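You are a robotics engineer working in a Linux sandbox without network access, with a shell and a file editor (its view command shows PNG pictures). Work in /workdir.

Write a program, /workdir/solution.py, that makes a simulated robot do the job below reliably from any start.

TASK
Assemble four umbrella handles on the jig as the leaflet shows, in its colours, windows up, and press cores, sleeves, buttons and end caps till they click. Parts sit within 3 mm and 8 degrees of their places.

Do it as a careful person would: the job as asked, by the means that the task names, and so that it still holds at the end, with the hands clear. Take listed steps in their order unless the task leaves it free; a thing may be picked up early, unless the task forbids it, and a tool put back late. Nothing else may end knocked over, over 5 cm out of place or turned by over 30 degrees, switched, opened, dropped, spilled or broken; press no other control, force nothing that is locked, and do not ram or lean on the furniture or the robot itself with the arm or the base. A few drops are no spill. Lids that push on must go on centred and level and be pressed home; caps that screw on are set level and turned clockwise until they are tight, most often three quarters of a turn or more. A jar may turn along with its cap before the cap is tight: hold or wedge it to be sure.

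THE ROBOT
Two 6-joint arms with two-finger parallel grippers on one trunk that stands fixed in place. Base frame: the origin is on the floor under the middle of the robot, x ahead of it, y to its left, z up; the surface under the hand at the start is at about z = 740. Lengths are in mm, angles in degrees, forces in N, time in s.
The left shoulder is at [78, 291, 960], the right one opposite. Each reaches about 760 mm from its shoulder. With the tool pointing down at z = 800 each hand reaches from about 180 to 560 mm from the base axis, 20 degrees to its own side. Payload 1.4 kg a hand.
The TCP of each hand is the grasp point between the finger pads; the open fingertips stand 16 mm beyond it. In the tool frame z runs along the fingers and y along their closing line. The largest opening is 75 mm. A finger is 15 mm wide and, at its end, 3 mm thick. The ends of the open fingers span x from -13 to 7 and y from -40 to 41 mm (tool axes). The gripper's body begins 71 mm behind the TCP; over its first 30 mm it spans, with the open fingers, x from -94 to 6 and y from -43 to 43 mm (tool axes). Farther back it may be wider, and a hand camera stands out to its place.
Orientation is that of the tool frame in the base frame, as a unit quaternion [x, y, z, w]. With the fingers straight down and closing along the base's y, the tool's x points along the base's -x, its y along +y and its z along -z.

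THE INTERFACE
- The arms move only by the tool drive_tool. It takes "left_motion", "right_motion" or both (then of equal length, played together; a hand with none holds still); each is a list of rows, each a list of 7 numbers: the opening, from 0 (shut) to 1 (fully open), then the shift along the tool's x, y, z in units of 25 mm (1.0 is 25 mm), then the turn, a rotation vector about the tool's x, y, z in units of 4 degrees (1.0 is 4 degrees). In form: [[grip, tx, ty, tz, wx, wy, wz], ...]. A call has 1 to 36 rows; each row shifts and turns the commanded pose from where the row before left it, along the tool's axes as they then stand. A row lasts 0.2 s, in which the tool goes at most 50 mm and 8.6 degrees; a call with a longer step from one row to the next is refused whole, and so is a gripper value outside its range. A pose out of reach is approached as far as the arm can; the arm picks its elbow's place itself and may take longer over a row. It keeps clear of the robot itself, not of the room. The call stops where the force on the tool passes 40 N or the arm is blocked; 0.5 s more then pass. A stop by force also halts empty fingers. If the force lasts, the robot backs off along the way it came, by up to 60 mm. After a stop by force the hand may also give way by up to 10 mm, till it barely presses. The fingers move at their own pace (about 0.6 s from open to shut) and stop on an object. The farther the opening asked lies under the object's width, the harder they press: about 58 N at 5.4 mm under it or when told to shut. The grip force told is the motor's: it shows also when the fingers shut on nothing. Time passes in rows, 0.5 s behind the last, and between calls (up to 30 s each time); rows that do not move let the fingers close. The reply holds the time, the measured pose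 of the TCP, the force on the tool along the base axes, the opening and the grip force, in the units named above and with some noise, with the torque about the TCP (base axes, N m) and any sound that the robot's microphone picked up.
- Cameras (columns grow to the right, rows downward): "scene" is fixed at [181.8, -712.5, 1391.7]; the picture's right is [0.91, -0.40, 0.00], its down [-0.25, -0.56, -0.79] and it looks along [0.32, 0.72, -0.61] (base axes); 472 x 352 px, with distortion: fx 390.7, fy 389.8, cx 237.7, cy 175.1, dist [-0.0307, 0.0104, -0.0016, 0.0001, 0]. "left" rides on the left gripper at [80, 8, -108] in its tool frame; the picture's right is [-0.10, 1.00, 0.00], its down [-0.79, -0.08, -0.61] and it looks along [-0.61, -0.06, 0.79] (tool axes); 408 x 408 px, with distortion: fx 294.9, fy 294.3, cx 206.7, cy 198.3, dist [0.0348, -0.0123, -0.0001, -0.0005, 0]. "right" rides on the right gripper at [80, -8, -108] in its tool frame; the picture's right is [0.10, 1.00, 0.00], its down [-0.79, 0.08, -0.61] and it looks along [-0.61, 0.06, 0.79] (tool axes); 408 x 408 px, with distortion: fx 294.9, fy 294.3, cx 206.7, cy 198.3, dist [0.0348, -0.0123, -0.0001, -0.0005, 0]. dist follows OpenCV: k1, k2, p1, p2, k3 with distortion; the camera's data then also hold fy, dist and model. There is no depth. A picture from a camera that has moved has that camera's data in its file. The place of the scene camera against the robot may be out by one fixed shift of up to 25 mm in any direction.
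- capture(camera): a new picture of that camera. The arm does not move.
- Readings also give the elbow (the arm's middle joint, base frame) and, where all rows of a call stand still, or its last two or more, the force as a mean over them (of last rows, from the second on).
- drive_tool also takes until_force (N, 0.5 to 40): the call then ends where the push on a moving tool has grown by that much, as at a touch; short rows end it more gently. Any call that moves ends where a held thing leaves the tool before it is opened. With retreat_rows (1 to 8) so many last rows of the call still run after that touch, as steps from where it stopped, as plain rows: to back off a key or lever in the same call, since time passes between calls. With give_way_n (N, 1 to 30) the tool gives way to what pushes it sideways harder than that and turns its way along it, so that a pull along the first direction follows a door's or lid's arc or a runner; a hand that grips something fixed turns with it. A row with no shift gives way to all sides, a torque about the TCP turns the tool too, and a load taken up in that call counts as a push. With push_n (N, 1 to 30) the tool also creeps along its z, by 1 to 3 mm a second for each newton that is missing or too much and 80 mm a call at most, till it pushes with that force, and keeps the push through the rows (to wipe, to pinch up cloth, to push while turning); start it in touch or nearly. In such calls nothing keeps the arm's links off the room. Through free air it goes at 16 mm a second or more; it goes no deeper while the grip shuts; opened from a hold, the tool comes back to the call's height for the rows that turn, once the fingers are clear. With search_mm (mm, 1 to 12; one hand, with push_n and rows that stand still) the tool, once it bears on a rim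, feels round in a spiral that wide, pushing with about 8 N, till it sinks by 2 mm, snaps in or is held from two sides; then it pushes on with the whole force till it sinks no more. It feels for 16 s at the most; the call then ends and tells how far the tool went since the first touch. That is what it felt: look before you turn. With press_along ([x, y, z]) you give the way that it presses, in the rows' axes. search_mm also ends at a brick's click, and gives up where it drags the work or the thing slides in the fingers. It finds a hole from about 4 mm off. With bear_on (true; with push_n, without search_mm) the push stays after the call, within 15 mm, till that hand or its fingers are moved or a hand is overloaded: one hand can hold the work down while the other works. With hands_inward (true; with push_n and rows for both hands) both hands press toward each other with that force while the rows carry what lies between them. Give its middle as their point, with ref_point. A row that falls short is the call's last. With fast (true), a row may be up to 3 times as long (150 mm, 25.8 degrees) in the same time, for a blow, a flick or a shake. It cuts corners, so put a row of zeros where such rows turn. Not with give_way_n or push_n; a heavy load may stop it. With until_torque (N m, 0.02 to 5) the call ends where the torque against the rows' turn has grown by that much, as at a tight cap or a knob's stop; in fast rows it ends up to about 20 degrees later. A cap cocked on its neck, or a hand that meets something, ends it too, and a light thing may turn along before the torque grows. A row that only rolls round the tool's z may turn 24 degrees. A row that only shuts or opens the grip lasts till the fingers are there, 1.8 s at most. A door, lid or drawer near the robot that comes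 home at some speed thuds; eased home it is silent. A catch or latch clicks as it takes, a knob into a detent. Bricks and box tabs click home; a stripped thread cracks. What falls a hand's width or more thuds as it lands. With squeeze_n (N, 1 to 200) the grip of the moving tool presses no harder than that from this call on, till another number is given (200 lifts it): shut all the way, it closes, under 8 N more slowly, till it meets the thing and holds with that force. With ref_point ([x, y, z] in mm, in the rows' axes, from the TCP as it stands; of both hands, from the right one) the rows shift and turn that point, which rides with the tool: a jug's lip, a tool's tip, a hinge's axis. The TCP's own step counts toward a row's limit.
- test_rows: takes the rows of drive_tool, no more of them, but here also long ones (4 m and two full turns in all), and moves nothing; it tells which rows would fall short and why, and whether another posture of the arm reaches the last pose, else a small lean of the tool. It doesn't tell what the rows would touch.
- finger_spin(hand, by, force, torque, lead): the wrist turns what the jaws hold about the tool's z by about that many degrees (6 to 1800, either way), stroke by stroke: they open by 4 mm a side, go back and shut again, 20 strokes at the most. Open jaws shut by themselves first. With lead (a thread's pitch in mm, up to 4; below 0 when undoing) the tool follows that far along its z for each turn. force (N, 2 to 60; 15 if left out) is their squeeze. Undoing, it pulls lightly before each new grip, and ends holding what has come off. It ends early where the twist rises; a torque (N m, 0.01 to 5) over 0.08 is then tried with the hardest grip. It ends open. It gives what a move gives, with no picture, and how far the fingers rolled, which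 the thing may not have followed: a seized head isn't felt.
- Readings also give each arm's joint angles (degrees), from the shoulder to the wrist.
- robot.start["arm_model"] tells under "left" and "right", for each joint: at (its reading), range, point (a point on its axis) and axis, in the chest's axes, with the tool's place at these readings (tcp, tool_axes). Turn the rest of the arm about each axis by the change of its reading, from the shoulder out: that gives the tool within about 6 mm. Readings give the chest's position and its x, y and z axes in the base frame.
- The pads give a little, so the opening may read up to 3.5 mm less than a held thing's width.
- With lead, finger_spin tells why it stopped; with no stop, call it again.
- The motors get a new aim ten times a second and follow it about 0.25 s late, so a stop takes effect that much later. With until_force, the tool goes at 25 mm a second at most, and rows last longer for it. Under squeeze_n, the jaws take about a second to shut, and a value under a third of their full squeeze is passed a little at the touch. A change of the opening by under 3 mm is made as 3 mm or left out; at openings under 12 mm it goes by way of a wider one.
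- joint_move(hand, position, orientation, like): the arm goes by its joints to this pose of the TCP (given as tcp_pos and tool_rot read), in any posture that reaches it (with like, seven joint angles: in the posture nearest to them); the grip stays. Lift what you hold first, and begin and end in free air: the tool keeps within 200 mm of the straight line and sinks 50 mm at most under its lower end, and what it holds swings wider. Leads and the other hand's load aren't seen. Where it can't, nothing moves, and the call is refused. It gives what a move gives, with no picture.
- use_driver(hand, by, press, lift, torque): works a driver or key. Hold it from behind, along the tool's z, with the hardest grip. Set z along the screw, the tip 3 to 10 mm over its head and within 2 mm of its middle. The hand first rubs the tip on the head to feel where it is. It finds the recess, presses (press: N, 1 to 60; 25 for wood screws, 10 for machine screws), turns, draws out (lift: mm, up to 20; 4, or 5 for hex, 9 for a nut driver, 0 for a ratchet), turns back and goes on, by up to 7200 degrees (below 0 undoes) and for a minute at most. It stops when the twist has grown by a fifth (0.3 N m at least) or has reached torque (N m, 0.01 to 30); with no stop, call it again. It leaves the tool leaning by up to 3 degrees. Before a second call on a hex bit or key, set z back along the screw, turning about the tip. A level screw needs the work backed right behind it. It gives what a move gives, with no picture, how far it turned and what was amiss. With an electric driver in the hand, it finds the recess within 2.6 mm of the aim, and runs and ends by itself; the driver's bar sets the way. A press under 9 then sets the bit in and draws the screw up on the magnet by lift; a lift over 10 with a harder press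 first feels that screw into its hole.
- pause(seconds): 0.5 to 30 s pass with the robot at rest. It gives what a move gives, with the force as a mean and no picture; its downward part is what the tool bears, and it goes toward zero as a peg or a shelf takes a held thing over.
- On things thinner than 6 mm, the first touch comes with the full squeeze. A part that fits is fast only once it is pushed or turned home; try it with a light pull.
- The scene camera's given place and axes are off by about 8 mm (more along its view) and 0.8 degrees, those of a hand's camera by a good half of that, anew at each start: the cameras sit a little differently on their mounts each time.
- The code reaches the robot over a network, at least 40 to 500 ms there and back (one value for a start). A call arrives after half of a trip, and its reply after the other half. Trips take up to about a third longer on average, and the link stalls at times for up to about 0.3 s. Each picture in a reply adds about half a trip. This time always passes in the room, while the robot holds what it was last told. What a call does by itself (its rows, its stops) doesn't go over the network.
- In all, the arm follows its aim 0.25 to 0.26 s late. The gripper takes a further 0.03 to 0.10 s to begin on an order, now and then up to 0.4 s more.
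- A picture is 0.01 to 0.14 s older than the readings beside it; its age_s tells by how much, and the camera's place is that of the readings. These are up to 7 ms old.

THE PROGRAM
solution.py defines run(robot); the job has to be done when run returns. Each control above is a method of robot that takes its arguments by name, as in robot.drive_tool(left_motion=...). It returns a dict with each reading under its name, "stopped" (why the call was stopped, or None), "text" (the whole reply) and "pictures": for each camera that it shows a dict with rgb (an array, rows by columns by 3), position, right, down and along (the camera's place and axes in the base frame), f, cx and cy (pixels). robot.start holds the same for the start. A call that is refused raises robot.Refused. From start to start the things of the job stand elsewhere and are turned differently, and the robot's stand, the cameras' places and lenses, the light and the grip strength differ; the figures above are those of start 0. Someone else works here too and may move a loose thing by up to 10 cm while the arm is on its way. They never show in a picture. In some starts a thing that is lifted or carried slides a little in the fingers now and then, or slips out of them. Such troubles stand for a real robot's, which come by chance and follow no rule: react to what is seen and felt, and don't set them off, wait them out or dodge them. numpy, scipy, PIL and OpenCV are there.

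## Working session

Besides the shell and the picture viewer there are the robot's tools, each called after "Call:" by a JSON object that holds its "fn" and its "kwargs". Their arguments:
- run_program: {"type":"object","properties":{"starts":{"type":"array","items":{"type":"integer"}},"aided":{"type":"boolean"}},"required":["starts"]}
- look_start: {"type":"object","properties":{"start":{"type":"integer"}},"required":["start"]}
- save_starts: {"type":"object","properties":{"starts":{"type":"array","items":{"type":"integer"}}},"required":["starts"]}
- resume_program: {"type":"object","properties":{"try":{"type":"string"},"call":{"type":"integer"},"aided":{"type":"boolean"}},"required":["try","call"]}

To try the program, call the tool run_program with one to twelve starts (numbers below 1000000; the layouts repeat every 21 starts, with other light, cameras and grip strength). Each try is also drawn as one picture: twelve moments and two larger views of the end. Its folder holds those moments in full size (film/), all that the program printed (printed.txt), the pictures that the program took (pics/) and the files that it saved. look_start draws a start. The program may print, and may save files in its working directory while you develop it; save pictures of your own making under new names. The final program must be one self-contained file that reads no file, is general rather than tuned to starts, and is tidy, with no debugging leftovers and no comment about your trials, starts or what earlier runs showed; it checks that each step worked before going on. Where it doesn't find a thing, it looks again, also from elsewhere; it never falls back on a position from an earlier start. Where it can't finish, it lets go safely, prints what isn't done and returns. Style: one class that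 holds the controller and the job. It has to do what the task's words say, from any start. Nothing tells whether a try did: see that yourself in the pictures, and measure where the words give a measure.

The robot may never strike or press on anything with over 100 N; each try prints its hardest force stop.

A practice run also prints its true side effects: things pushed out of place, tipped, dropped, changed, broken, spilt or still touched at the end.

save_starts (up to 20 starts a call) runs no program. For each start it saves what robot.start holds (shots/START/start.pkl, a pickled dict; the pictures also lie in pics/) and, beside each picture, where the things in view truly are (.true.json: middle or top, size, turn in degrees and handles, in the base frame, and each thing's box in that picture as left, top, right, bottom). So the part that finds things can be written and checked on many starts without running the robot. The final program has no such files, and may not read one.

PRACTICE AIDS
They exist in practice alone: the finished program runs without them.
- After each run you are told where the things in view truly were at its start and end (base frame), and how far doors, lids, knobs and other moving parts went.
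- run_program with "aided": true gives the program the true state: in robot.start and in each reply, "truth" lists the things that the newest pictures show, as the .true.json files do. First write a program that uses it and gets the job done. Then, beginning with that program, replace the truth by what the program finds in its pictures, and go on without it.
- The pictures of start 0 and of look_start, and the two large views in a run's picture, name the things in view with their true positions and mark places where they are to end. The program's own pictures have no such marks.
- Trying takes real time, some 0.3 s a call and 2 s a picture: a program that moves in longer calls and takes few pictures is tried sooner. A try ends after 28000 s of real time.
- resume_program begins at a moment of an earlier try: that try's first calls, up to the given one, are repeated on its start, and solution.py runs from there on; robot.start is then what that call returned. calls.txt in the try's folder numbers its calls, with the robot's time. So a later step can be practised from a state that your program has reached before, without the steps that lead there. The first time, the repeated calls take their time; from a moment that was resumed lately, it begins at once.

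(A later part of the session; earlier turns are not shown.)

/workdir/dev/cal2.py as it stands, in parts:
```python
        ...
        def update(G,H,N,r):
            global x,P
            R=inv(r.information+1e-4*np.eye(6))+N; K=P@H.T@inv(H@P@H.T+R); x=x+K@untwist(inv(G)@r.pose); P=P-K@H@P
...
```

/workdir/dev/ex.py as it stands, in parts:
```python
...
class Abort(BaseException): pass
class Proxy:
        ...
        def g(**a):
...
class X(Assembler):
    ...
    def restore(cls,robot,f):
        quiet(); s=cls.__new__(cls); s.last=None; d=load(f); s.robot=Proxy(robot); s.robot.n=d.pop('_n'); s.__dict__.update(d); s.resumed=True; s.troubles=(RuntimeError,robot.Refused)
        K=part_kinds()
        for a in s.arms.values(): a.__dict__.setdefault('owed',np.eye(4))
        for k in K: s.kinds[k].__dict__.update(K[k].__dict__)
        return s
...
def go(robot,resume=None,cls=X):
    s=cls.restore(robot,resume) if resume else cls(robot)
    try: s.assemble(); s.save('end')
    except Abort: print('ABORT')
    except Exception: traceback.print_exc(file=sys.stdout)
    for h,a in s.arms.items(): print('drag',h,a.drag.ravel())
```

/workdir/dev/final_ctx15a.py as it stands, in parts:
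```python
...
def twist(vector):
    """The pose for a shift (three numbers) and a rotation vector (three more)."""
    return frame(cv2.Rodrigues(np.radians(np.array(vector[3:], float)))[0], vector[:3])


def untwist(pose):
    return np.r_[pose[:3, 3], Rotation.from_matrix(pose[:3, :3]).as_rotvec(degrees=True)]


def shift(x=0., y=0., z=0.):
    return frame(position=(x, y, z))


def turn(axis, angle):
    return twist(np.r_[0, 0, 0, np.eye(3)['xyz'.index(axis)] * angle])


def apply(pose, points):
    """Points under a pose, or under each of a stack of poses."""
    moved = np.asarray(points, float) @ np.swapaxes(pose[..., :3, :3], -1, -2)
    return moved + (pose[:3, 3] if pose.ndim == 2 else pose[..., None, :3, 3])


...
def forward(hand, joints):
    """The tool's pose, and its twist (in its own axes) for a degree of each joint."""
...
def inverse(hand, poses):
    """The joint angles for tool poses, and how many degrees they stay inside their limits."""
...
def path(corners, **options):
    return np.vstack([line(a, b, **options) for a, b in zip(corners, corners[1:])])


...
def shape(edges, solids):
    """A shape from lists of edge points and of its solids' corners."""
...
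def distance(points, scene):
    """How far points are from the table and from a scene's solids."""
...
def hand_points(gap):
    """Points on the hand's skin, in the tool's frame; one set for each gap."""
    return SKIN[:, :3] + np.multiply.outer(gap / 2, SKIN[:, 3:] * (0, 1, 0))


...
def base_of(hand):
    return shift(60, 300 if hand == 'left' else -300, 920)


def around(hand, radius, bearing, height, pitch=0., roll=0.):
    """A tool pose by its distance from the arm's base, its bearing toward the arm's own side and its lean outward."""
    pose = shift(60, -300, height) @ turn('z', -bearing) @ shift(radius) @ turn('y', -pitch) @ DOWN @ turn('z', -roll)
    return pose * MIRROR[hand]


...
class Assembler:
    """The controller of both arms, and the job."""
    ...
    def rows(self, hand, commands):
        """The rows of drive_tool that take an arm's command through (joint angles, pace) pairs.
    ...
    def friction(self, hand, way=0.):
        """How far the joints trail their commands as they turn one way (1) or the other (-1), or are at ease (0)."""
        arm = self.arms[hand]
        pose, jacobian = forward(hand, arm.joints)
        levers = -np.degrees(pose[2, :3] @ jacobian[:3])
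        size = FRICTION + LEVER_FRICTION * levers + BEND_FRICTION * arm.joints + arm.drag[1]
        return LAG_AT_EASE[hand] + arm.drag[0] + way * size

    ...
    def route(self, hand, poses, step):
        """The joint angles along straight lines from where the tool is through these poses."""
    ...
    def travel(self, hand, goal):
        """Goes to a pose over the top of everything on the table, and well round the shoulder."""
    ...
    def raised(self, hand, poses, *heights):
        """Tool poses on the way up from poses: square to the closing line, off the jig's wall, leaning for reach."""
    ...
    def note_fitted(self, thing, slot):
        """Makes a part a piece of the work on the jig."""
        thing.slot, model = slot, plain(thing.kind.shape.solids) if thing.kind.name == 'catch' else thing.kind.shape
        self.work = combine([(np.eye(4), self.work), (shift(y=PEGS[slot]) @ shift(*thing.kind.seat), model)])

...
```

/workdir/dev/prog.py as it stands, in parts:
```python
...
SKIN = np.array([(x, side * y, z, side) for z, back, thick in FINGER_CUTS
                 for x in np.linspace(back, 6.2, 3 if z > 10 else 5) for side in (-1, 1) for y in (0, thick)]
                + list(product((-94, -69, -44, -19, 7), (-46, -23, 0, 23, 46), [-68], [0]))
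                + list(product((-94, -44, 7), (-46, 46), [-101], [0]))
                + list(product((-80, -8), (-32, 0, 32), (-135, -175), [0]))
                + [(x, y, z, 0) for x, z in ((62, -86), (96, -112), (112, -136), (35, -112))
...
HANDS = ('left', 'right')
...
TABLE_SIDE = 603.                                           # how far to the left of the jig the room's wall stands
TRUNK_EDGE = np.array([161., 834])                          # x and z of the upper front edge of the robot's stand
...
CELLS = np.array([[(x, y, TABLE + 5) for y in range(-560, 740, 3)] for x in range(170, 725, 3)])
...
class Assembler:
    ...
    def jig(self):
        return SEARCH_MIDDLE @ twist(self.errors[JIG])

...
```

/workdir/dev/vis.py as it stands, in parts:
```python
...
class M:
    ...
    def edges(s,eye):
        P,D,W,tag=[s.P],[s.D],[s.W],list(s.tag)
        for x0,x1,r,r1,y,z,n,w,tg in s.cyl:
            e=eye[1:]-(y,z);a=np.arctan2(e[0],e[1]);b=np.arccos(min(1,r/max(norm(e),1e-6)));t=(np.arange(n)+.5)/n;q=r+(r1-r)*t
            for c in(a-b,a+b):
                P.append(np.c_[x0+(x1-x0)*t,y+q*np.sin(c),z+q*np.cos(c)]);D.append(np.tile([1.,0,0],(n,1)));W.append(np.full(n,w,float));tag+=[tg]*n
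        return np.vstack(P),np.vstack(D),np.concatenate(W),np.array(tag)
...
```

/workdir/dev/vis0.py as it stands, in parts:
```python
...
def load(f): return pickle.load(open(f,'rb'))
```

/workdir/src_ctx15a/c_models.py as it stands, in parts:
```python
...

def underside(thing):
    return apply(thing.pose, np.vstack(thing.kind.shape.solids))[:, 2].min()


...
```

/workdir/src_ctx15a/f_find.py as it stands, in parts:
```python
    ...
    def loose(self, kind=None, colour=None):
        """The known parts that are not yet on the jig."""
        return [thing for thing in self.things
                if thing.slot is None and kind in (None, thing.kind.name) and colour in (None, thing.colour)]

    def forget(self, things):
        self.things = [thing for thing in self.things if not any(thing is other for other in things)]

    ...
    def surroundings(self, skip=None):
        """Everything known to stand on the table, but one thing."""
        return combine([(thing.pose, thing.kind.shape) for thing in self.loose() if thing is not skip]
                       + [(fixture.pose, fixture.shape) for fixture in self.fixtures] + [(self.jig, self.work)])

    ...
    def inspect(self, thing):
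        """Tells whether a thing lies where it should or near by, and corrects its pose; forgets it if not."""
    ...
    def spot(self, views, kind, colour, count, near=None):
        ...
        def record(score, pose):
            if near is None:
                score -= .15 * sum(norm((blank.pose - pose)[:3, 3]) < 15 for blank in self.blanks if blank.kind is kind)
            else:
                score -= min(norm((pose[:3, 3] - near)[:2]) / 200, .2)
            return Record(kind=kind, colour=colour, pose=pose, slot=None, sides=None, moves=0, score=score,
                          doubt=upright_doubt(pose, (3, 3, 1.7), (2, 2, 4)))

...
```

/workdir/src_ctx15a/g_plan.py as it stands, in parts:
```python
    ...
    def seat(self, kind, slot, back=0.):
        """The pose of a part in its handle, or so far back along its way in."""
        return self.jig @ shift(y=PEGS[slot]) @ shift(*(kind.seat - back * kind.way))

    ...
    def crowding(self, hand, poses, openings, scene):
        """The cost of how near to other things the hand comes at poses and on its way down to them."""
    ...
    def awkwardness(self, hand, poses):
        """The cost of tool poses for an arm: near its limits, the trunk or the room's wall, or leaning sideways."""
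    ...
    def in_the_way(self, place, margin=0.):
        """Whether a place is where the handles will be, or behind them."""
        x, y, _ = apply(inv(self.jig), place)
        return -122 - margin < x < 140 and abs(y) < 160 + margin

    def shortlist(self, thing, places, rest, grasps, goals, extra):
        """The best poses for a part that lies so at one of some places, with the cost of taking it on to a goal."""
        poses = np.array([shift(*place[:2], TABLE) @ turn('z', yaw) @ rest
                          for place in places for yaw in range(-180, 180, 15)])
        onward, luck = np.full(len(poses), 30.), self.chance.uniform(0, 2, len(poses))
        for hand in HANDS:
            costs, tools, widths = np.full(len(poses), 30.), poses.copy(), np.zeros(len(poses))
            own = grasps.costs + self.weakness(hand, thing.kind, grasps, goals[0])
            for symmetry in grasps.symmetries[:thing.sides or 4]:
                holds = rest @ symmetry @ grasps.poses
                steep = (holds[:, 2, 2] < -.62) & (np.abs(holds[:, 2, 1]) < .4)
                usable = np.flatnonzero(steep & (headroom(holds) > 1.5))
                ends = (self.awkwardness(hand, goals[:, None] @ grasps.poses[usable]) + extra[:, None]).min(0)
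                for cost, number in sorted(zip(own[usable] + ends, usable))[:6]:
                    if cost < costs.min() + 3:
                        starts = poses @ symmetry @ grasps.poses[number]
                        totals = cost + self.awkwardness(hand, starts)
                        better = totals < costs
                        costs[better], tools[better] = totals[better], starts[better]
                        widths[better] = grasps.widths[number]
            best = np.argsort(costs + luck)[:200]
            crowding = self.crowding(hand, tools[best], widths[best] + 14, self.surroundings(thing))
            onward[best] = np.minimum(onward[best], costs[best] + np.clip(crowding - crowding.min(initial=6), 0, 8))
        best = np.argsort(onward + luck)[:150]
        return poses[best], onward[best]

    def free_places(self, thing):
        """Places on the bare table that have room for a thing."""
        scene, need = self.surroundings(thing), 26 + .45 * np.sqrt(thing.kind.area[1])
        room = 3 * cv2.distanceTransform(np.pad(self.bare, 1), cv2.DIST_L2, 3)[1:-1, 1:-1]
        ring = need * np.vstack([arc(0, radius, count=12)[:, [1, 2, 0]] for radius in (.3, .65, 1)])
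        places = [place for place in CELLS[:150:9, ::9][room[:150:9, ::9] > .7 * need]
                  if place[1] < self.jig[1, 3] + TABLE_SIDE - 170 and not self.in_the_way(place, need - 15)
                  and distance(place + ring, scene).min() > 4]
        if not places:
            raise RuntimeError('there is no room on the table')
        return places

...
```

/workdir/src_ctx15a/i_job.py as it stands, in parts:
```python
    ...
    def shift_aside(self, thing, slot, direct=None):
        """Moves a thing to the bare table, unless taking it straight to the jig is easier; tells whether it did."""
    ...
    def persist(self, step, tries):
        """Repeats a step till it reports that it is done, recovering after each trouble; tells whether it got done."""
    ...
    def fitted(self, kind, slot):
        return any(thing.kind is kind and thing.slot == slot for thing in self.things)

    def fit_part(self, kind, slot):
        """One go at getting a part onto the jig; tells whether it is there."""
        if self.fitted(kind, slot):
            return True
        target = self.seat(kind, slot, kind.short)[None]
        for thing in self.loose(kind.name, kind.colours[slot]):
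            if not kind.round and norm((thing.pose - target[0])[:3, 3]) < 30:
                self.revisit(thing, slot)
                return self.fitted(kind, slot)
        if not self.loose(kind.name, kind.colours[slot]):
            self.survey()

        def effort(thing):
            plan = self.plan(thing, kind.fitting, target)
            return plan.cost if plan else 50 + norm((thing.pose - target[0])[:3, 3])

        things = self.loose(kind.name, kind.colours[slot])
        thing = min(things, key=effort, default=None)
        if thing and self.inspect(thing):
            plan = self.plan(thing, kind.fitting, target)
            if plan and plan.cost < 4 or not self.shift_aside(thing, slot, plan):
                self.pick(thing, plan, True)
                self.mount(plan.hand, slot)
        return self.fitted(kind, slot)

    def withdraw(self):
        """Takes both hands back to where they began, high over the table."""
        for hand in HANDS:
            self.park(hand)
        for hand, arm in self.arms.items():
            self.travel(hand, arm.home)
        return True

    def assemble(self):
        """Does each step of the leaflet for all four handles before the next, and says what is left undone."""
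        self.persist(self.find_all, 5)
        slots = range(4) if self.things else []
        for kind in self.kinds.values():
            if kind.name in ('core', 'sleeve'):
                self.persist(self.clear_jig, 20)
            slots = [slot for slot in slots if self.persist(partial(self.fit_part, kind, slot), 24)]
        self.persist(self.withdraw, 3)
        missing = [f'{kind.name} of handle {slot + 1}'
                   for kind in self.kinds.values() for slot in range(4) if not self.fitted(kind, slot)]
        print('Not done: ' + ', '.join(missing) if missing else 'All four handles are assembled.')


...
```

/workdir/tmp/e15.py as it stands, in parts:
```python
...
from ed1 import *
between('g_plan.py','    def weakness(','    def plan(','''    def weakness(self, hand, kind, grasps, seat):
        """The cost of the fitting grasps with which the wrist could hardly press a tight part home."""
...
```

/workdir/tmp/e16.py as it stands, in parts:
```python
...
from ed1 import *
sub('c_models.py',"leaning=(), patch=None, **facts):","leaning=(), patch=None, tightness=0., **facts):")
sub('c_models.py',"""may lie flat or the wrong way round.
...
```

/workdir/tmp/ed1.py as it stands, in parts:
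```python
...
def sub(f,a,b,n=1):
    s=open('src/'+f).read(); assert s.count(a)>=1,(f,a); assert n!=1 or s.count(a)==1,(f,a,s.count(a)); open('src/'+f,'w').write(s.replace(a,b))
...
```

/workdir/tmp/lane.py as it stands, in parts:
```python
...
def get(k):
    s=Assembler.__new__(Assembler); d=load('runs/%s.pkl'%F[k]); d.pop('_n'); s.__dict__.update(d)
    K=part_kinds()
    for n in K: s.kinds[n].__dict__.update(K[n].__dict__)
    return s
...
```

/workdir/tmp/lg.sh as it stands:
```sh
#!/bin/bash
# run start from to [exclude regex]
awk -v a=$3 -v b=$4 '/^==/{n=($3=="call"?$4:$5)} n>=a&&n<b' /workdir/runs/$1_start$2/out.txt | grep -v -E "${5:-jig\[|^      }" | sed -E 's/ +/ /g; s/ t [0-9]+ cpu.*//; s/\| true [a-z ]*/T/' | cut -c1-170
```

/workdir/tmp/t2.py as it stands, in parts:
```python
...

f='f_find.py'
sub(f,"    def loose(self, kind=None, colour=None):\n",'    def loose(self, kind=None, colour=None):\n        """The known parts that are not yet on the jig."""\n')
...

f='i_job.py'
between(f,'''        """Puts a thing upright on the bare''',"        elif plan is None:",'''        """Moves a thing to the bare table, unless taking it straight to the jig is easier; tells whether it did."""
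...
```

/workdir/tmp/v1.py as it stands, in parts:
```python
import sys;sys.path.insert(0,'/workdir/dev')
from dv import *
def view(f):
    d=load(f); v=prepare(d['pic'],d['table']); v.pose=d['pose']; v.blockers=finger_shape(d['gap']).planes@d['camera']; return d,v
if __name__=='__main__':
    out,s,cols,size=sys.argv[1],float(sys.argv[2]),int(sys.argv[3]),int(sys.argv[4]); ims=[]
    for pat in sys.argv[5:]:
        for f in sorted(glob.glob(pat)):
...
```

```bash
cd /workdir && python - <<'E'
import sys; sys.path.insert(0,'tmp')
from ed1 import *
sub('g_plan.py','''    def shortlist(self''','''    def obstacles(self, kind, slot, margin):
        """The round parts that lie within a margin of the way that a round part and the fingers take into a handle."""
        def gap(thing):
            x, y, _ = apply(inv(self.seat(kind, slot)) @ thing.pose, thing.kind.shape.edges[:, :3]).T
            return np.max([x, -x - kind.clear - kind.nose, np.abs(y) - 30], axis=0).min()

        return [thing for thing in self.loose() if kind.round and thing.kind.round and gap(thing) < margin]

    def shortlist(self''')
sub('g_plan.py','''        places = [place for place in CELLS[:150:9, ::9][room[:150:9, ::9] > .7 * need]
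                  if place[1] < self.jig[1, 3] + TABLE_SIDE - 170 and not self.in_the_way(place, need - 15)
                  and distance(place + ring, scene).min() > 4]''','''        places = [place for place in CELLS[:150:9, ::9][room[:150:9, ::9] > .7 * need]
                  if place[1] < self.jig[1, 3] + TABLE_SIDE - 170 and distance(place + ring, scene).min() > 4
                  and not self.in_the_way(place, need - 15 + thing.berth)]''')
sub('f_find.py','''            return Record(kind=kind, colour=colour, pose=pose, slot=None, sides=None, moves=0, score=score,
''','''            return Record(kind=kind, colour=colour, pose=pose, slot=None, sides=None, moves=0, berth=0, score=score,
''')
sub('i_job.py','''        things = self.loose(kind.name, kind.colours[slot])
        thing = min(things, key=effort, default=None)
        if thing and self.inspect(thing):
''','''        things, obstacles = self.loose(kind.name, kind.colours[slot]), self.obstacles(kind, slot, 2)
        thing = min([thing for thing in things if among(thing, obstacles)] or things, key=effort, default=None)
        obstacle = next((other for other in obstacles if other is not thing), None)
        if obstacle:
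            obstacle.berth = kind.clear
            if self.inspect(obstacle):
                self.shift_aside(obstacle, obstacle.kind.colours.index(obstacle.colour))
        elif thing and self.inspect(thing):
''')
sub('i_job.py','''    def withdraw(self):''','''    def fit_all(self, kind, slots):
        """Fits a kind of part to some handles, first where nothing lies near its way; gives those that have got it."""
        waiting = list(slots)
        while waiting:
            slot = min(waiting, key=lambda slot: len(self.obstacles(kind, slot, 20)))
            waiting.remove(slot)
            self.persist(partial(self.fit_part, kind, slot), 24)
        return [slot for slot in slots if self.fitted(kind, slot)]

    def withdraw(self):''')
sub('i_job.py','''            slots = [slot for slot in slots if self.persist(partial(self.fit_part, kind, slot), 24)]
''','''            slots = self.fit_all(kind, slots)
''')
sub('f_find.py','''        self.things = [thing for thing in self.things if not any(thing is other for other in things)]''','''        self.things = [thing for thing in self.things if not among(thing, things)]''')
sub('c_models.py','''def underside(thing):''','''def among(thing, things):
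    return any(thing is other for other in things)


def underside(thing):''')
E
sed -i "s/        for k in K: s.kinds\[k\].__dict__.update(K\[k\].__dict__)/&\n        for t in s.things: t.__dict__.setdefault('berth',0)/" dev/ex.py && python build.py && cat > tmp/lane2.py <<'E'
from lane import *
for k in F:
    s=get(k); out=[]
    for name in ('core','sleeve','cap'):
        kind=s.kinds[name]; w=[0,1,2,3]; o=''
        if name=='sleeve':
            for i,t in enumerate(s.loose('catch')): s.note_fitted(t,i)
        if name=='cap':
            for i,t in enumerate(s.loose('button')): s.note_fitted(t,i)
        while w:
            slot=min(w,key=lambda slot:len(s.obstacles(kind,slot,20))); w.remove(slot)
            t=s.loose(name,kind.colours[slot])[0]
            ob=[x.colour for x in s.obstacles(kind,slot,20) if x is not t]
            sc=s.surroundings(t); g=kind.fitting; bad=0; n=0
            for h in HANDS:
                ends=s.seat(kind,slot)@g.poses; c=g.costs+s.awkwardness(h,ends); ok=np.flatnonzero(c<12)
                if len(ok):
                    c0=s.crowding(h,shift(z=4)@ends[ok],g.widths[0]+8,sc); c1=s.crowding(h,shift(z=4)@s.seat(kind,slot,kind.clear)@g.poses[ok],g.widths[0]+2,sc)
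                    n+=(c0<3).sum(); bad+=((c0<3)&(c1>3)).sum()
            o+='%d%s%s '%(slot,ob or '','(%d/%d)'%(bad,n) if bad else ''); s.note_fitted(t,slot)
        out.append(name+' '+o)
    print(k,'; '.join(out))
E
python tmp/lane2.py
```

```text
0 core 0 1 2 3 ; sleeve 0 1 2 3 ; cap 0 1 2 3 
1 core 0 1 2 3 ; sleeve 2 3 1 0 ; cap 0 1 2 3 
2 core 0 1 2 3 ; sleeve 0 1 2 3 ; cap 0 1 2 3 
3 core 0 1 2 3 ; sleeve 1 2 3 0 ; cap 0 1 2 3 
4 core 0 1 2 3 ; sleeve 0 1 2 3 ; cap 0 1 2 3 
5 core 0 1 2 3 ; sleeve 0 1 2 3 ; cap 0 1 2 3 
6 core 0 1 2 3 ; sleeve 0 1 2 3 ; cap 0 1 2 3 
7 core 0 1 2 3 ; sleeve 0 1 2 3 ; cap 0 1 2 3 
8 core 0 1 2 3 ; sleeve 1 2 3 0 ; cap 0 1 2 3 
9 core 0 1 2 3 ; sleeve 1 2 3 0 ; cap 0 1 2 3 
10 core 0 1 2 3 ; sleeve 1 2 3 0 ; cap 0 1 2 3 
11 core 0 1 2 3 ; sleeve 1 2 3 0 ; cap 0 1 2 3 
12 core 0 1 2 3 ; sleeve 0 1 2 3 ; cap 0 1 2 3 
13 core 0 1 2 3 ; sleeve 1 2 3 0 ; cap 0 1 2 3 
14 core 0 1 2 3 ; sleeve 0 1 2 3 ; cap 0 1 2 3 
15 core 0 1 2 3 ; sleeve 0 1 2 3 ; cap 0 1 2 3 
16 core 0 1 2 3 ; sleeve 0 1 2 3 ; cap 0 1 2 3 
17 core 0 1 2 3 ; sleeve 0 1 2 3 ; cap 0 1 2 3 
18 core 0 1 2 3 ; sleeve 1 2 3 0 ; cap 0 1 2 3 
19 core 0 1 2 3 ; sleeve 0 1 2 3 ; cap 0 1 2 3 
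20 core 0 1 2 3 ; sleeve 1 2 3 0 ; cap 0 1 2 3 
```

```bash
cd /workdir && sed -n 1,75p src/d_job.py; grep -n "def rows" -A95 src/d_job.py
```

```text
# ---------------------------------------------------------------------------------- the robot

HANDS = ('left', 'right')
ROW_UNIT, ROW_GRAIN = np.repeat([[25, 4], [.1, .01]], 3, axis=1)    # of a row's shift in mm and its turn in degrees
FEELING = .1                                                # the pace of a move that may end in a touch
MOST_FORCE = 42.                                            # N
MOST_LAG = 27.5                                             # if a joint trails by more, the arm counts as blocked

# The soft joints, from the shoulder to the wrist.
STIFFNESS = np.array([80., 80, 80, 10, 10, 10])             # N m per radian
FRICTION = np.array([.38, .62, .2, .65, .67, .56])          # degrees by which a joint trails its command
LEVER_FRICTION = np.array([0, .0011, .0009, .0022, 0, 0])   # more for each mm that the tool stands out from it
BEND_FRICTION = np.array([0, .008, .0045, 0, 0, 0])         # and for each degree that it is bent
EASE = np.array([.13, .22, .18, .29, .29, .27])             # so much less lag is left after a small step
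KICK = np.array([.1, .4, .3, .5, .5, .5])                   # the brief extra lead that frees a joint
SCATTER = np.array([.08, .16, .2, .15, .1, .1])             # by how much a small step misses
SLACK = np.array([.14, .07, .1, .15, .15, .15])             # the play that no calibration foretells
SLACK_TRAVEL = np.array([.8, 8, 8, 8, 4, 4])                # the travel that renews it
FLEX = np.array([.3, .1, .07, .08, .15, .13])               # the share of a small lag that the motors don't read
SMALL_LAGS = np.array([[-.46, -1.54, -1.32, -.94, -.66, -.6], [.46, 1.43, .72, .72, .77, .66]])
LAG_AT_EASE = {'left': (-.03, -.1, -.22, 0, .01, .08), 'right': (0, -.4, .02, -.02, .1, .11)}

# The errors that are estimated: for each arm those of its joints' zeros, their play, its base and its tool;
# then that of the jig's place.
OFFSET, PLAY, BASE, TOOL = (slice(6 * i, 6 * i + 6) for i in range(4))
JIG = slice(48, 54)
USUAL_ERRORS = np.r_[0, .3, .3, 0, 0, 0, np.zeros(6), 2.8, 0, -.7, 0, -.53, 0, 0, 0, -2, 0, -.1, 0]

# The workplace.
SAFE_HEIGHT = 826.                                          # over the jig, the holders and the parts
TABLE_SIDE = 603.                                           # how far to the left of the jig the room's wall stands
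TRUNK_EDGE = np.array([161., 834])                          # x and z of the upper front edge of the robot's stand
SEARCH_MIDDLE = shift(500, 70, PEG_HEIGHT)                  # round which the jig is looked for
PLATE = plain([block(-74, 0, -160, 160, -42, -33.8)])       # the jig's plate, in the jig's frame
CELLS = np.array([[(x, y, TABLE + 5) for y in range(-560, 740, 3)] for x in range(170, 725, 3)])

# Poses of the tool: at rest and for pictures of the whole table (as `around` takes them), and for close looks.
PARKED = 260, 25, 950
SWEEP = ((260, -35, 930, -12, -45), (230, -28, 930, -12, 0), (230, 15, 930, -12, 0), (230, 45, 930, -12, 0),
         (370, 33, 940, 0, 0), (470, 26, 950, 18, 0), (470, 4, 950, 18, 0), (370, 8, 940, 0, 0), (370, -22, 940, 0, 0),
         (470, -18, 950, 18, 0), (435, -20, 885, 0, 90), (330, 0, 930, 0, 0), (300, 25, 930, 0, -45))
OUTLOOKS = [turn('z', yaw) @ turn('y', -pitch) @ DOWN @ turn('z', roll)
            for yaw in range(-90, 91, 15) for pitch in range(-25, 46, 10) for roll in range(-90, 91, 45)]
ASIDES = np.array(list(product(np.arange(-4, 4.1, .25), repeat=2)))     # where a part may go in, from its seat


def base_of(hand):
    return shift(60, 300 if hand == 'left' else -300, 920)


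def around(hand, radius, bearing, height, pitch=0., roll=0.):
    """A tool pose by its distance from the arm's base, its bearing toward the arm's own side and its lean outward."""
    pose = shift(60, -300, height) @ turn('z', -bearing) @ shift(radius) @ turn('y', -pitch) @ DOWN @ turn('z', -roll)
    return pose * MIRROR[hand]


def flex(lag):
    """How far the links trail the motors' readings when those trail their commands by so much."""
    return (FLEX - .04) * np.clip(lag, *SMALL_LAGS) + .04 * lag


def sag(joints):
    """How far the weight of the arm bends its shoulder and wrist beyond what the motors read."""
    return np.sin(np.radians(np.cumsum(joints * (0, 1, 1, 1, 0, 0), -1))) * (0, .48, 0, .75, 0, 0)


class Assembler:
    """The controller of both arms, and the job."""

    def __init__(self, robot):
        self.robot = robot
        self.troubles = RuntimeError, ValueError, LookupError, cv2.error, robot.Refused
        self.chance = np.random.default_rng(0)          # varies views and places from one go to the next
        self.clicks = self.sweeps = 0                   # how many were heard, and made
        self.errors, self.doubt = self.first_guess()
311:    def rows(self, hand, commands):
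312-        """The rows of drive_tool that take an arm's command through (joint angles, pace) pairs.
313-
314-        The robot rounds each row, so the next one makes up for what is then still owed.
315-        """
316-        arm, rows = self.arms[hand], []
317-        for goal, pace in commands:
318-            for count in range(1, 200):
319-                poses = [forward(hand, q)[0] for q in np.linspace(arm.command, goal, count + 1)]
320-                steps = np.array([untwist(inv(a) @ b) for a, b in zip(poses, poses[1:])])
321-                if norm((steps / ROW_UNIT).reshape(-1, 3), axis=1).max() < 1.95 * pace:
322-                    break
323-            for step in steps:
324-                wanted = arm.owed @ twist(step)
325-                rounded = np.round(untwist(wanted) / ROW_GRAIN) * ROW_GRAIN
326-                arm.owed = inv(twist(rounded)) @ wanted
327-                rows.append([arm.opening / 75, *(rounded / ROW_UNIT).tolist()])
328-            arm.command = np.array(goal)
329-        return rows
330-
331-    def drive(self, commands, rest=0):
332-        """Plays joint commands, given for each hand that moves; tells why it stopped, if it did."""
333-        rows = {hand: self.rows(hand, goals) for hand, goals in commands.items()}
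334-        count = max(map(len, rows.values())) + rest
335-        for hand in rows:
336-            rows[hand] += [[self.arms[hand].opening / 75] + [0.] * 6] * (count - len(rows[hand]))
337-        for first in range(0, count, 36):
338-            motions = {hand + '_motion': rows[hand][first:first + 36] for hand in rows}
339-            reply = self.read(self.robot.drive_tool(**motions))
340-            if reply['stopped'] or 'out of reach' in reply['text']:
341-                return self.note_stop(reply)
342-        return None
343-
344-    def note_stop(self, reply):
345-        """A stop leaves both arms commanded to about where they are; gives its reason."""
346-        for arm in self.arms.values():
347-            arm.command, arm.adrift = arm.joints.copy(), True
348-        return reply['stopped'] or 'out of reach'
349-
350-    def take_command(self, hand, joints):
351-        """Goes to joint angles in free air, which also makes them the known command."""
352-        arm, pose = self.arms[hand], forward(hand, joints)[0]
353-        position, quaternion = pose[:3, 3].tolist(), Rotation.from_matrix(pose[:3, :3]).as_quat().tolist()
354-        reply = self.read(self.robot.joint_move(hand=hand, position=position, orientation=quaternion))
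355-        arm.command, arm.adrift = np.array(joints), False
356-        if reply['stopped']:
357-            self.note_stop(reply)
```

```bash
cd /workdir && bash tmp/lg.sh 057 50021 420 477 'jig\[|^      ' | head -50; sed -n '420,445p' runs/057_start50021/calls.txt | cut -c1-220; grep -h "meet the robot" runs/04[1-9]*/out.txt runs/05*/out.txt | wc -l; grep -c "meet the robot" runs/04[1-9]*/out.txt runs/05*/out.txt | grep -v ":0"; grep -c "met something" runs/05[56]*/printed.txt | grep -v ":0"
```

```text
== catch 2 call 420
 inspect[420+4] beige catch (205 -165 753) yaw -126 tilt 2 s0.84 -> (208 -164 753) yaw -127 tilt 2 s0.63 T(206 -164 753) yaw -126.0 tilt 0
 stage? beige catch (208 -164 753) yaw -127 tilt 2 s0.63 direct None
 pick[424] right cost 0.2 w 17.2 open 31.2 [ 0. 6.3 17.8 -28.2 28.2 86.8] tool [ 12. 37. -35.]
 [425] REPLY right hand out of reach, approached as far as the arm can: row 12 (row 12: the arm would meet the robot's body; short by 5.0 mm and 5.0 degrees)
Trying again: the arm met something on its way
 in steer < move < travel < pick < shift_aside < fit_part < persist call 425
== catch 2 call 427
 inspect[427+6] beige catch (208 -164 753) yaw -127 tilt 2 s0.63 -> (205 -164 753) yaw -127 tilt 2 s0.84 T(206 -164 753) yaw -126.0 tilt 0
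 stage? beige catch (205 -164 753) yaw -127 tilt 2 s0.84 direct None
 pick[433] right cost 4.3 w 17.2 open 31.2 [ 0. 4.3 21.7 -14.1 14.1 89.2] tool [ 4. 18. -37.]
 locate[436] catch False [ 0. 0. 0. -0. 0. 0.] | no truth near
Trying again: the catch is not where it was seen
 in pick < shift_aside < fit_part < persist call 436
== catch 2 call 438
 [441] REPLY right hand out of reach, approached as far as the arm can: row 12 (row 12: the arm would meet the robot's body; short by 3.0 mm and 6.0 degrees)
Trying again: the arm met something on its way
 in steer < move < travel < look_at < find_again < inspect < fit_part < persist call 441
== catch 2 call 443
 inspect[443+13] beige catch (205 -164 753) yaw -127 tilt 2 s0.84 -> (215 -99 746) yaw -122 tilt 77 s0.74 T(215 -99 746) yaw -122.0 tilt 77
 stage? beige catch (215 -99 746) yaw -122 tilt 77 s0.74 direct None
 pick[456] right cost 3.7 w 22.5 open 36.5 [ 9.7 -0. 11.5 64.5 -0. 168. ] tool [-17. 32. 56.]
 locate[459] catch True [ 0.8 -0.97 0.7 0.07 -0.35 -1.23] T(215 -99 746) yaw -122.0 tilt 77
 locate[461] catch True [ 0.91 0.61 -0.01 0.86 0.41 0.4 ] T(215 -99 746) yaw -122.0 tilt 77
 locate[463] catch True [0.57 0.33 0.16 0.1 0.31 0.61] T(215 -99 746) yaw -122.0 tilt 77
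 settle 0.31 in 4 
 grip[471] gap 21.8 Q 0.58 [-0.35 0.09 -0.01 -0.43 -0.32 -0.04] 
 settle 0.83 in 0 
 STAGED beige catch (280 117 754) yaw -90 tilt 0 s0.74 call 477
420 734.7 s drive_tool
421 738.5 s drive_tool
422 738.7 s capture
423 743.6 s drive_tool
424 743.9 s capture
425 748.5 s drive_tool
426 749.8 s drive_tool
427 751.0 s drive_tool
428 752.3 s drive_tool
429 753.3 s joint_move
430 757.3 s drive_tool
431 757.6 s capture
432 763.0 s drive_tool
433 763.3 s capture
434 772.8 s drive_tool
435 773.8 s drive_tool
436 774.1 s capture
437 775.5 s drive_tool
438 777.0 s drive_tool
439 779.1 s drive_tool
440 779.4 s capture
441 782.9 s drive_tool
442 784.1 s drive_tool
443 785.3 s drive_tool
444 786.6 s drive_tool
445 787.6 s joint_move
14
runs/041_start114/out.txt:1
runs/041_start86/out.txt:1
runs/046_start85/out.txt:2
runs/048_start216/out.txt:6
runs/048_start220/out.txt:1
runs/048_start225/out.txt:1
runs/057_start50021/out.txt:2
runs/056_start20/printed.txt:2
runs/056_start50018/printed.txt:1
```

```bash
cd /workdir && grep -A2 "meet the robot" runs/04[1-9]*/out.txt runs/05*/out.txt | grep -v "Trying\|^--" | sed -E 's/out of reach, approached as far as the arm can//; s/runs.//; s/out.txt//; s/the arm would meet the robot.s body//' | cut -c1-190; cat runs/056_start20/printed.txt runs/056_start50018/printed.txt runs/056_start50021/printed.txt; cat > tmp/body.py <<'E'
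from lane import *
def looks(run):
    f=open('runs/%s/looks.pkl'%run,'rb'); L={}
    while True:
        try: d=pickle.load(f)
        except EOFError: return L
        L[d['n']]=d
def state(f):
    s=Assembler.__new__(Assembler); d=load('runs/%s.pkl'%f); d.pop('_n'); s.__dict__.update(d)
    for t in s.things: t.berth=0
    return s
def show(s,h,goals):
    for i,q in enumerate(goals):
        P=forward(h,q)[0]; cam=(P@(80,0,-108,1))[:3]; body=(P@(-38,0,-53,1))[:3]
        print(i,np.round(q),'tcp',np.round(P[:3,3]),'cam',np.round(cam),'r %.0f'%norm(cam[:2]-base_of(h)[:2,3]),'gap %.0f'%(norm(np.maximum(cam[[0,2]]-TRUNK_EDGE,0))-29),'body',np.round(body),'gap %.0f'%(norm(np.maximum(body[[0,2]]-TRUNK_EDGE,0))-77))
if __name__=='__main__':
    s=state('057_start50021/state_0420'); L=looks('057_start50021'); h='right'; a=s.arms[h]
    a.joints,a.command=L[424]['q'],L[424]['c']
    goal=shift(208,-164,753)@turn('z',-127)@twist([0,6.3,17.8,-28.2,28.2,86.8])@inv(DOWN)
    print(untwist(goal@DOWN))
    s.steer=lambda h,g,p: show(s,h,g)
    s.travel(h,s.raised(h,goal,55)[0])
E
python tmp/body.py
```

```text
041_start114/:   [205] REPLY right hand : row 14 (row 14: ; short by 4.0 mm and 7.0 degrees)
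041_start114/-   in steer < move < travel < look_at < inspect < fit_part < persist call 205
041_start86/:   [832] REPLY right hand : row 13 (row 13: ; short by 3.0 mm and 7.0 degrees)
041_start86/-   in steer < move < travel < pick < fit_part < persist call 832
046_start85/:   [1167] REPLY right hand : row 3 (row 3: ; short by 5.0 mm and 0.0 degrees)
046_start85/-   in steer < move < pick < shift_aside < fit_part < persist call 1167
046_start85/:   [1201] REPLY right hand : row 3 (row 3: ; short by 4.0 mm and 0.0 degrees)
046_start85/-   in steer < move < pick < shift_aside < fit_part < persist call 1201
048_start216/:   [901] REPLY right hand : row 14 (row 14: ; short by 3.0 mm and 7.0 degrees)
048_start216/-   in steer < move < travel < look_at < find_again < inspect < fit_part < persist call 901
048_start216/:   [908] REPLY right hand : row 10 (row 10: ; short by 4.0 mm and 7.0 degrees)
048_start216/-   in steer < move < travel < look_at < find_again < inspect < fit_part < persist call 908
048_start216/:   [915] REPLY right hand : row 10 (row 10: ; short by 3.0 mm and 5.0 degrees)
048_start216/-   in steer < move < travel < look_at < find_again < inspect < fit_part < persist call 915
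048_start216/:   [922] REPLY right hand : row 13 (row 13: ; short by 3.0 mm and 7.0 degrees)
048_start216/-   in steer < move < travel < look_at < find_again < inspect < fit_part < persist call 922
048_start216/:   [937] REPLY right hand : row 5 (row 5: ; short by 5.0 mm and 0.0 degrees)
048_start216/-   in steer < move < feel_floor < pick < fit_part < persist call 937
048_start216/:   [944] REPLY right hand : row 12 (row 12: ; short by 4.0 mm and 7.0 degrees)
048_start216/-   in steer < move < travel < look_at < find_again < inspect < fit_part < persist call 944
048_start220/:   [494] REPLY right hand : row 1 (row 1: ; short by 6.0 mm and 2.0 degrees)
048_start220/-   in step < settle < pick < fit_part < persist call 494
048_start225/:   [371] REPLY right hand : row 12 (row 12: ; short by 2.0 mm and 5.0 degrees)
048_start225/-   in steer < move < travel < look_at < find_again < inspect < fit_part < persist call 371
057_start50021/:   [425] REPLY right hand : row 12 (row 12: ; short by 5.0 mm and 5.0 degrees)
057_start50021/-   in steer < move < travel < pick < shift_aside < fit_part < persist call 425
057_start50021/:   [441] REPLY right hand : row 12 (row 12: ; short by 3.0 mm and 6.0 degrees)
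057_start50021/-   in steer < move < travel < look_at < find_again < inspect < fit_part < persist call 441
Trying again: the arm met something on its way
Trying again: the arm met something on its way
All four handles are assembled.
Trying again: the arm met something on its way
All four handles are assembled.
Trying again: the sleeve does not go in
Trying again: the sleeve does not go in
Trying again: the sleeve sits askew in the fingers
All four handles are assembled.
[ 213.03 -167.79  770.8    11.62   34.73  -35.71]
0 [ 40.  12. 124.  58.  81. -56.] tcp [ 224. -173.  853.] cam [ 262. -250.  957.] r 208 gap 130 body [ 236. -134.  904.] gap 26
1 [ 38.  12. 124.  58.  79. -49.] tcp [ 219. -177.  853.] cam [ 247. -257.  958.] r 192 gap 121 body [ 238. -139.  902.] gap 26
2 [ 36.  13. 124.  58.  78. -42.] tcp [ 215. -181.  852.] cam [ 232. -261.  959.] r 176 gap 115 body [ 240. -145.  900.] gap 26
3 [ 34.  14. 124.  58.  77. -35.] tcp [ 210. -183.  851.] cam [ 218. -261.  960.] r 163 gap 109 body [ 243. -150.  897.] gap 26
4 [ 32.  15. 125.  58.  75. -28.] tcp [ 206. -184.  850.] cam [ 205. -259.  962.] r 151 gap 106 body [ 245. -155.  894.] gap 26
5 [ 30.  15. 125.  57.  74. -21.] tcp [ 202. -184.  850.] cam [ 194. -255.  964.] r 142 gap 105 body [ 247. -160.  891.] gap 26
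6 [ 28.  16. 125.  57.  73. -14.] tcp [ 199. -183.  849.] cam [ 185. -248.  966.] r 136 gap 105 body [ 249. -165.  888.] gap 26
7 [ 25.  17. 126.  57.  72.  -7.] tcp [ 198. -182.  848.] cam [ 178. -239.  968.] r 133 gap 106 body [ 250. -170.  885.] gap 26
8 [ 23.  18. 126.  56.  70.  -0.] tcp [ 197. -180.  848.] cam [ 175. -229.  971.] r 135 gap 108 body [ 252. -175.  881.] gap 26
9 [ 21.  19. 126.  56.  69.   7.] tcp [ 197. -177.  847.] cam [ 174. -218.  973.] r 140 gap 111 body [ 254. -180.  878.] gap 26
10 [ 19.  20. 127.  56.  68.  14.] tcp [ 198. -175.  847.] cam [ 176. -207.  975.] r 148 gap 113 body [ 256. -185.  875.] gap 27
11 [ 17.  21. 127.  55.  66.  21.] tcp [ 201. -172.  846.] cam [ 181. -196.  977.] r 159 gap 115 body [ 258. -190.  872.] gap 27
12 [ 15.  21. 127.  55.  65.  28.] tcp [ 204. -169.  845.] cam [ 189. -186.  978.] r 172 gap 117 body [ 260. -195.  869.] gap 28
13 [ 13.  22. 127.  55.  64.  35.] tcp [ 209. -167.  844.] cam [ 200. -176.  978.] r 186 gap 120 body [ 262. -199.  866.] gap 29
14 [ 11.  23. 128.  54.  63.  42.] tcp [ 212. -166.  843.] cam [ 211. -169.  977.] r 200 gap 123 body [ 261. -204.  862.] gap 27
15 [ 11.  26. 129.  51.  63.  42.] tcp [ 212. -166.  827.] cam [ 211. -169.  961.] r 200 gap 108 body [ 261. -204.  846.] gap 23
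```

```bash
cd /workdir && cat > solution.py <<'E'
import sys;sys.path.insert(0,'/workdir/dev')
from ex import *
import re
class Y(X):
    def test(s,h,poses,step=45):
        a=s.arms[h]; c,o=a.command,a.owed; rows=[]; ix=[]
        goals=s.route(h,poses,step)
        for i,g in enumerate(goals):
            r=s.rows(h,[(g,1.)]); rows+=r; ix+=[g]*len(r)
        a.command,a.owed=c,o
        t=s.robot.r.test_rows(**{h+'_motion':rows[:36]})['text']
        m=re.search(r'row (\d+)',t)
        return (ix[int(m.group(1))-1] if m and 'body' in t else None),t
    def assemble(s):
        h='right'
        for z,pitch,roll,b in [(850,-19,0,-30),(850,-19,-20,-30),(850,-19,20,-30),(850,0,0,-30),(820,0,0,0),(880,0,0,0),(910,0,0,0),(950,0,0,0),(880,-19,0,0),(910,-19,0,0),(820,-19,0,0),(850,-19,0,0),(850,-19,0,30),(850,15,0,0)]:
            P=around(h,260,b,z+(0 if z>830 else 25),pitch,roll); s.travel(h,P)
            q,t=s.test(h,[around(h,240,b,z,pitch,roll),around(h,110,b,z,pitch,roll)],5)
            if q is None: print(z,pitch,roll,b,t[:200]); continue
            P=forward(h,q)[0]; cam=(P@(80,0,-108,1))[:3]
            print(z,pitch,roll,b,np.round(q),'tcp',np.round(P[:3,3]),'cam',np.round(cam),'r %.0f'%norm(cam[:2]-base_of(h)[:2,3]))
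        raise Abort()
def run(robot): go(robot,'/workdir/runs/057_start50021/state_0420.pkl',Y)
E
```

```text
(no output)
```

Call:
{"fn": "resume_program", "kwargs": {"try": "057_start50021", "call": 420, "aided": true}}

```text
start 50021: the program ran to its end; ended at 767 s after 28 calls; force stops 0; side effects: none; picture: runs/058_start50021/film.png
truly, at the start (base frame, mm): beige catch middle [498.0, -201.0, 746.0], turned -151.0 degrees; beige catch middle [206.0, -164.0, 753.0], turned -126.0 degrees; beige catch middle [437.0, 109.0, 761.0], turned -59.0 degrees; beige catch middle [575.0, 3.0, 753.0], turned -50.0 degrees; sprung core middle [309.0, -147.0, 767.0], turned 180.0 degrees; sprung core middle [309.0, -209.0, 767.0], turned -180.0 degrees; sprung core middle [309.0, -271.0, 767.0], turned 180.0 degrees; sprung core middle [309.0, -333.0, 767.0], turned 180.0 degrees; black grip sleeve middle [281.0, 247.0, 770.0], turned -179.0 degrees; blue grip sleeve middle [279.0, 371.0, 770.0], turned -179.0 degrees; pink grip sleeve middle [280.0, 309.0, 770.0], turned -179.0 degrees; teal grip sleeve middle [281.0, 185.0, 770.0], turned -179.0 degrees; red button middle [297.0, -413.0, 744.0], turned 124.0 degrees; white button middle [273.0, 37.0, 744.0], turned 19.0 degrees; black button middle [299.0, -51.0, 744.0], turned 98.0 degrees; yellow button middle [251.0, -218.0, 744.0], turned -128.0 degrees
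truly, at the end (base frame, mm): beige catch middle [332.0, -451.0, 746.0], turned 148.0 degrees; beige catch middle [206.0, -164.0, 753.0], turned -126.0 degrees; beige catch middle [444.0, 109.0, 786.0], turned 0.0 degrees; beige catch middle [443.0, 189.0, 786.0], turned 0.0 degrees; sprung core middle [433.0, 190.0, 782.0], turned -90.0 degrees; sprung core middle [433.0, 110.0, 782.0], turned -90.0 degrees; sprung core middle [433.0, 30.0, 782.0], turned -90.0 degrees; black grip sleeve middle [281.0, 247.0, 770.0], turned -179.0 degrees; blue grip sleeve middle [279.0, 371.0, 770.0], turned -179.0 degrees; pink grip sleeve middle [280.0, 309.0, 770.0], turned -179.0 degrees; teal grip sleeve middle [281.0, 185.0, 770.0], turned -179.0 degrees; red button middle [297.0, -413.0, 744.0], turned 124.0 degrees; white button middle [273.0, 37.0, 744.0], turned 19.0 degrees; black button middle [299.0, -51.0, 744.0], turned 98.0 degrees; yellow button middle [251.0, -218.0, 744.0], turned -128.0 degrees; end cap middle [447.0, 400.0, 770.0], turned -156.0 degrees
```

```bash
cd /workdir && cat $(ls -d runs/* | tail -1)/out.txt | cut -c1-250
```

```text
850 -19 0 -30 [ 30.  10. 133.  56.  89.  -0.] tcp [ 181. -226.  848.] cam [ 148. -249.  977.] r 102
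850 -19 -20 -30 [ 26.   8. 135.  56.  90.  16.] tcp [ 173. -231.  849.] cam [ 130. -228.  976.] r 101
850 -19 20 -30 [ 33.  10. 133.  56.  87. -17.] tcp [ 181. -226.  848.] cam [ 165. -270.  974.] r 109
850 0 0 -30 [ 30.  -6. 142.  44.  89.  -0.] tcp [ 200. -215.  848.] cam [ 132. -258.  956.] r 84
820 0 0 0 [ -1.  -0. 145.  35.  89.  -1.] tcp [ 224. -299.  818.] cam [ 144. -301.  926.] r 84
880 0 0 0 [ -1. -12. 139.  53.  89.  -1.] tcp [ 214. -299.  878.] cam [ 134. -301.  986.] r 74
910 0 0 0 [ -1. -18. 136.  62.  89.  -1.] tcp [ 199. -299.  908.] cam [ 119. -301. 1016.] r 59
950 0 0 0 every row is in reach
880 -19 0 0 [ -1.  -0. 136.  64.  89.  -1.] tcp [ 172. -299.  878.] cam [ 132. -301. 1007.] r 72
910 -19 0 0 every row is in reach
820 -19 0 0 [ -1.  12. 140.  47.  89.  -1.] tcp [ 183. -299.  818.] cam [ 142. -301.  946.] r 82
850 -19 0 0 [ -1.   6. 137.  56.  89.  -1.] tcp [ 183. -299.  848.] cam [ 142. -301.  977.] r 82
850 -19 0 30 [-31.   9. 133.  56.  89.  -1.] tcp [ 180. -370.  849.] cam [ 144. -351.  977.] r 99
850 15 0 0 [ -1. -15. 148.  32.  89.  -1.] tcp [ 250. -299.  848.] cam [ 145. -301.  932.] r 85
ABORT
drag left [ 0.   -0.11  0.09 -0.07  0.05  0.05  0.02 -0.08  0.03  0.09 -0.05  0.1 ]
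drag right [ 0.    0.   -0.    0.    0.    0.    0.04  0.02 -0.1   0.07 -0.07  0.17]
```

```bash
cd /workdir && cat > solution.py <<'E'
import sys;sys.path.insert(0,'/workdir/dev')
from ex import *
import re
class Y(X):
    def steer(s,h,goals,pace):
        if s.robot.n==424:
            a=s.arms[h]; c,o,op=a.command,a.owed,a.opening
            for dz,dx,opening in ((0,0,op),(0,0,10),(12,0,op),(25,0,op),(0,12,op),(0,25,op)):
                rows=[]; ix=[]; a.opening=opening
                for g in goals:
                    g=inverse(h,shift(dx,0,dz)@forward(h,g)[0])[0]
                    r=s.rows(h,[(g+s.friction(h),1.)]); rows+=r; ix+=[g]*len(r)
                a.command,a.owed=c,o
                print(dz,dx,opening,s.robot.r.test_rows(**{h+'_motion':rows[:36]})['text'][:300])
                if (dz,dx,opening)==(0,0,op):
                  for i,q in enumerate(ix):
                    P=forward(h,q)[0]; cam=(P@(80,0,-108,1))[:3]; pts=apply(P,hand_points(75)); g=norm(np.maximum(pts[:,[0,2]]-TRUNK_EDGE,0),axis=1)
                    print(i+1,np.round(q),'tcp',np.round(P[:3,3]),'cam',np.round(cam),'r %.0f'%norm(cam[:2]-base_of(h)[:2,3]),'skin %.0f'%g.min(),SKIN[g.argmin()])
            raise Abort()
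        X.steer(s,h,goals,pace)
def run(robot): go(robot,'/workdir/runs/057_start50021/state_0420.pkl',Y)
E
```

```text
(no output)
```

Call:
{"fn": "resume_program", "kwargs": {"try": "057_start50021", "call": 420, "aided": true}}

```text
start 50021: the program ran to its end; ended at 748 s after 10 calls; force stops 0; side effects: none; picture: runs/059_start50021/film.png
truly, at the start (base frame, mm): beige catch middle [498.0, -201.0, 746.0], turned -151.0 degrees; beige catch middle [206.0, -164.0, 753.0], turned -126.0 degrees; beige catch middle [437.0, 109.0, 761.0], turned -59.0 degrees; beige catch middle [575.0, 3.0, 753.0], turned -50.0 degrees; sprung core middle [309.0, -147.0, 767.0], turned 180.0 degrees; sprung core middle [309.0, -209.0, 767.0], turned -180.0 degrees; sprung core middle [309.0, -271.0, 767.0], turned 180.0 degrees; sprung core middle [309.0, -333.0, 767.0], turned 180.0 degrees; black grip sleeve middle [281.0, 247.0, 770.0], turned -179.0 degrees; blue grip sleeve middle [279.0, 371.0, 770.0], turned -179.0 degrees; pink grip sleeve middle [280.0, 309.0, 770.0], turned -179.0 degrees; teal grip sleeve middle [281.0, 185.0, 770.0], turned -179.0 degrees; red button middle [297.0, -413.0, 744.0], turned 124.0 degrees; white button middle [273.0, 37.0, 744.0], turned 19.0 degrees; black button middle [299.0, -51.0, 744.0], turned 98.0 degrees; yellow button middle [251.0, -218.0, 744.0], turned -128.0 degrees
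truly, at the end (base frame, mm): beige catch middle [332.0, -451.0, 746.0], turned 148.0 degrees; beige catch middle [206.0, -164.0, 753.0], turned -126.0 degrees; sprung core middle [433.0, 190.0, 782.0], turned -90.0 degrees; sprung core middle [433.0, -50.0, 782.0], turned -90.0 degrees; sprung core middle [433.0, 110.0, 782.0], turned -90.0 degrees; sprung core middle [433.0, 30.0, 782.0], turned -90.0 degrees; black grip sleeve middle [281.0, 247.0, 770.0], turned -179.0 degrees; blue grip sleeve middle [279.0, 371.0, 770.0], turned -179.0 degrees; pink grip sleeve middle [280.0, 309.0, 770.0], turned -179.0 degrees; teal grip sleeve middle [281.0, 185.0, 770.0], turned -179.0 degrees; red button middle [297.0, -413.0, 744.0], turned 124.0 degrees; white button middle [273.0, 37.0, 744.0], turned 19.0 degrees; black button middle [299.0, -51.0, 744.0], turned 98.0 degrees; yellow button middle [251.0, -218.0, 744.0], turned -128.0 degrees; end cap middle [447.0, 400.0, 770.0], turned -156.0 degrees; end cap middle [465.0, 522.0, 770.0], turned -156.0 degrees
```

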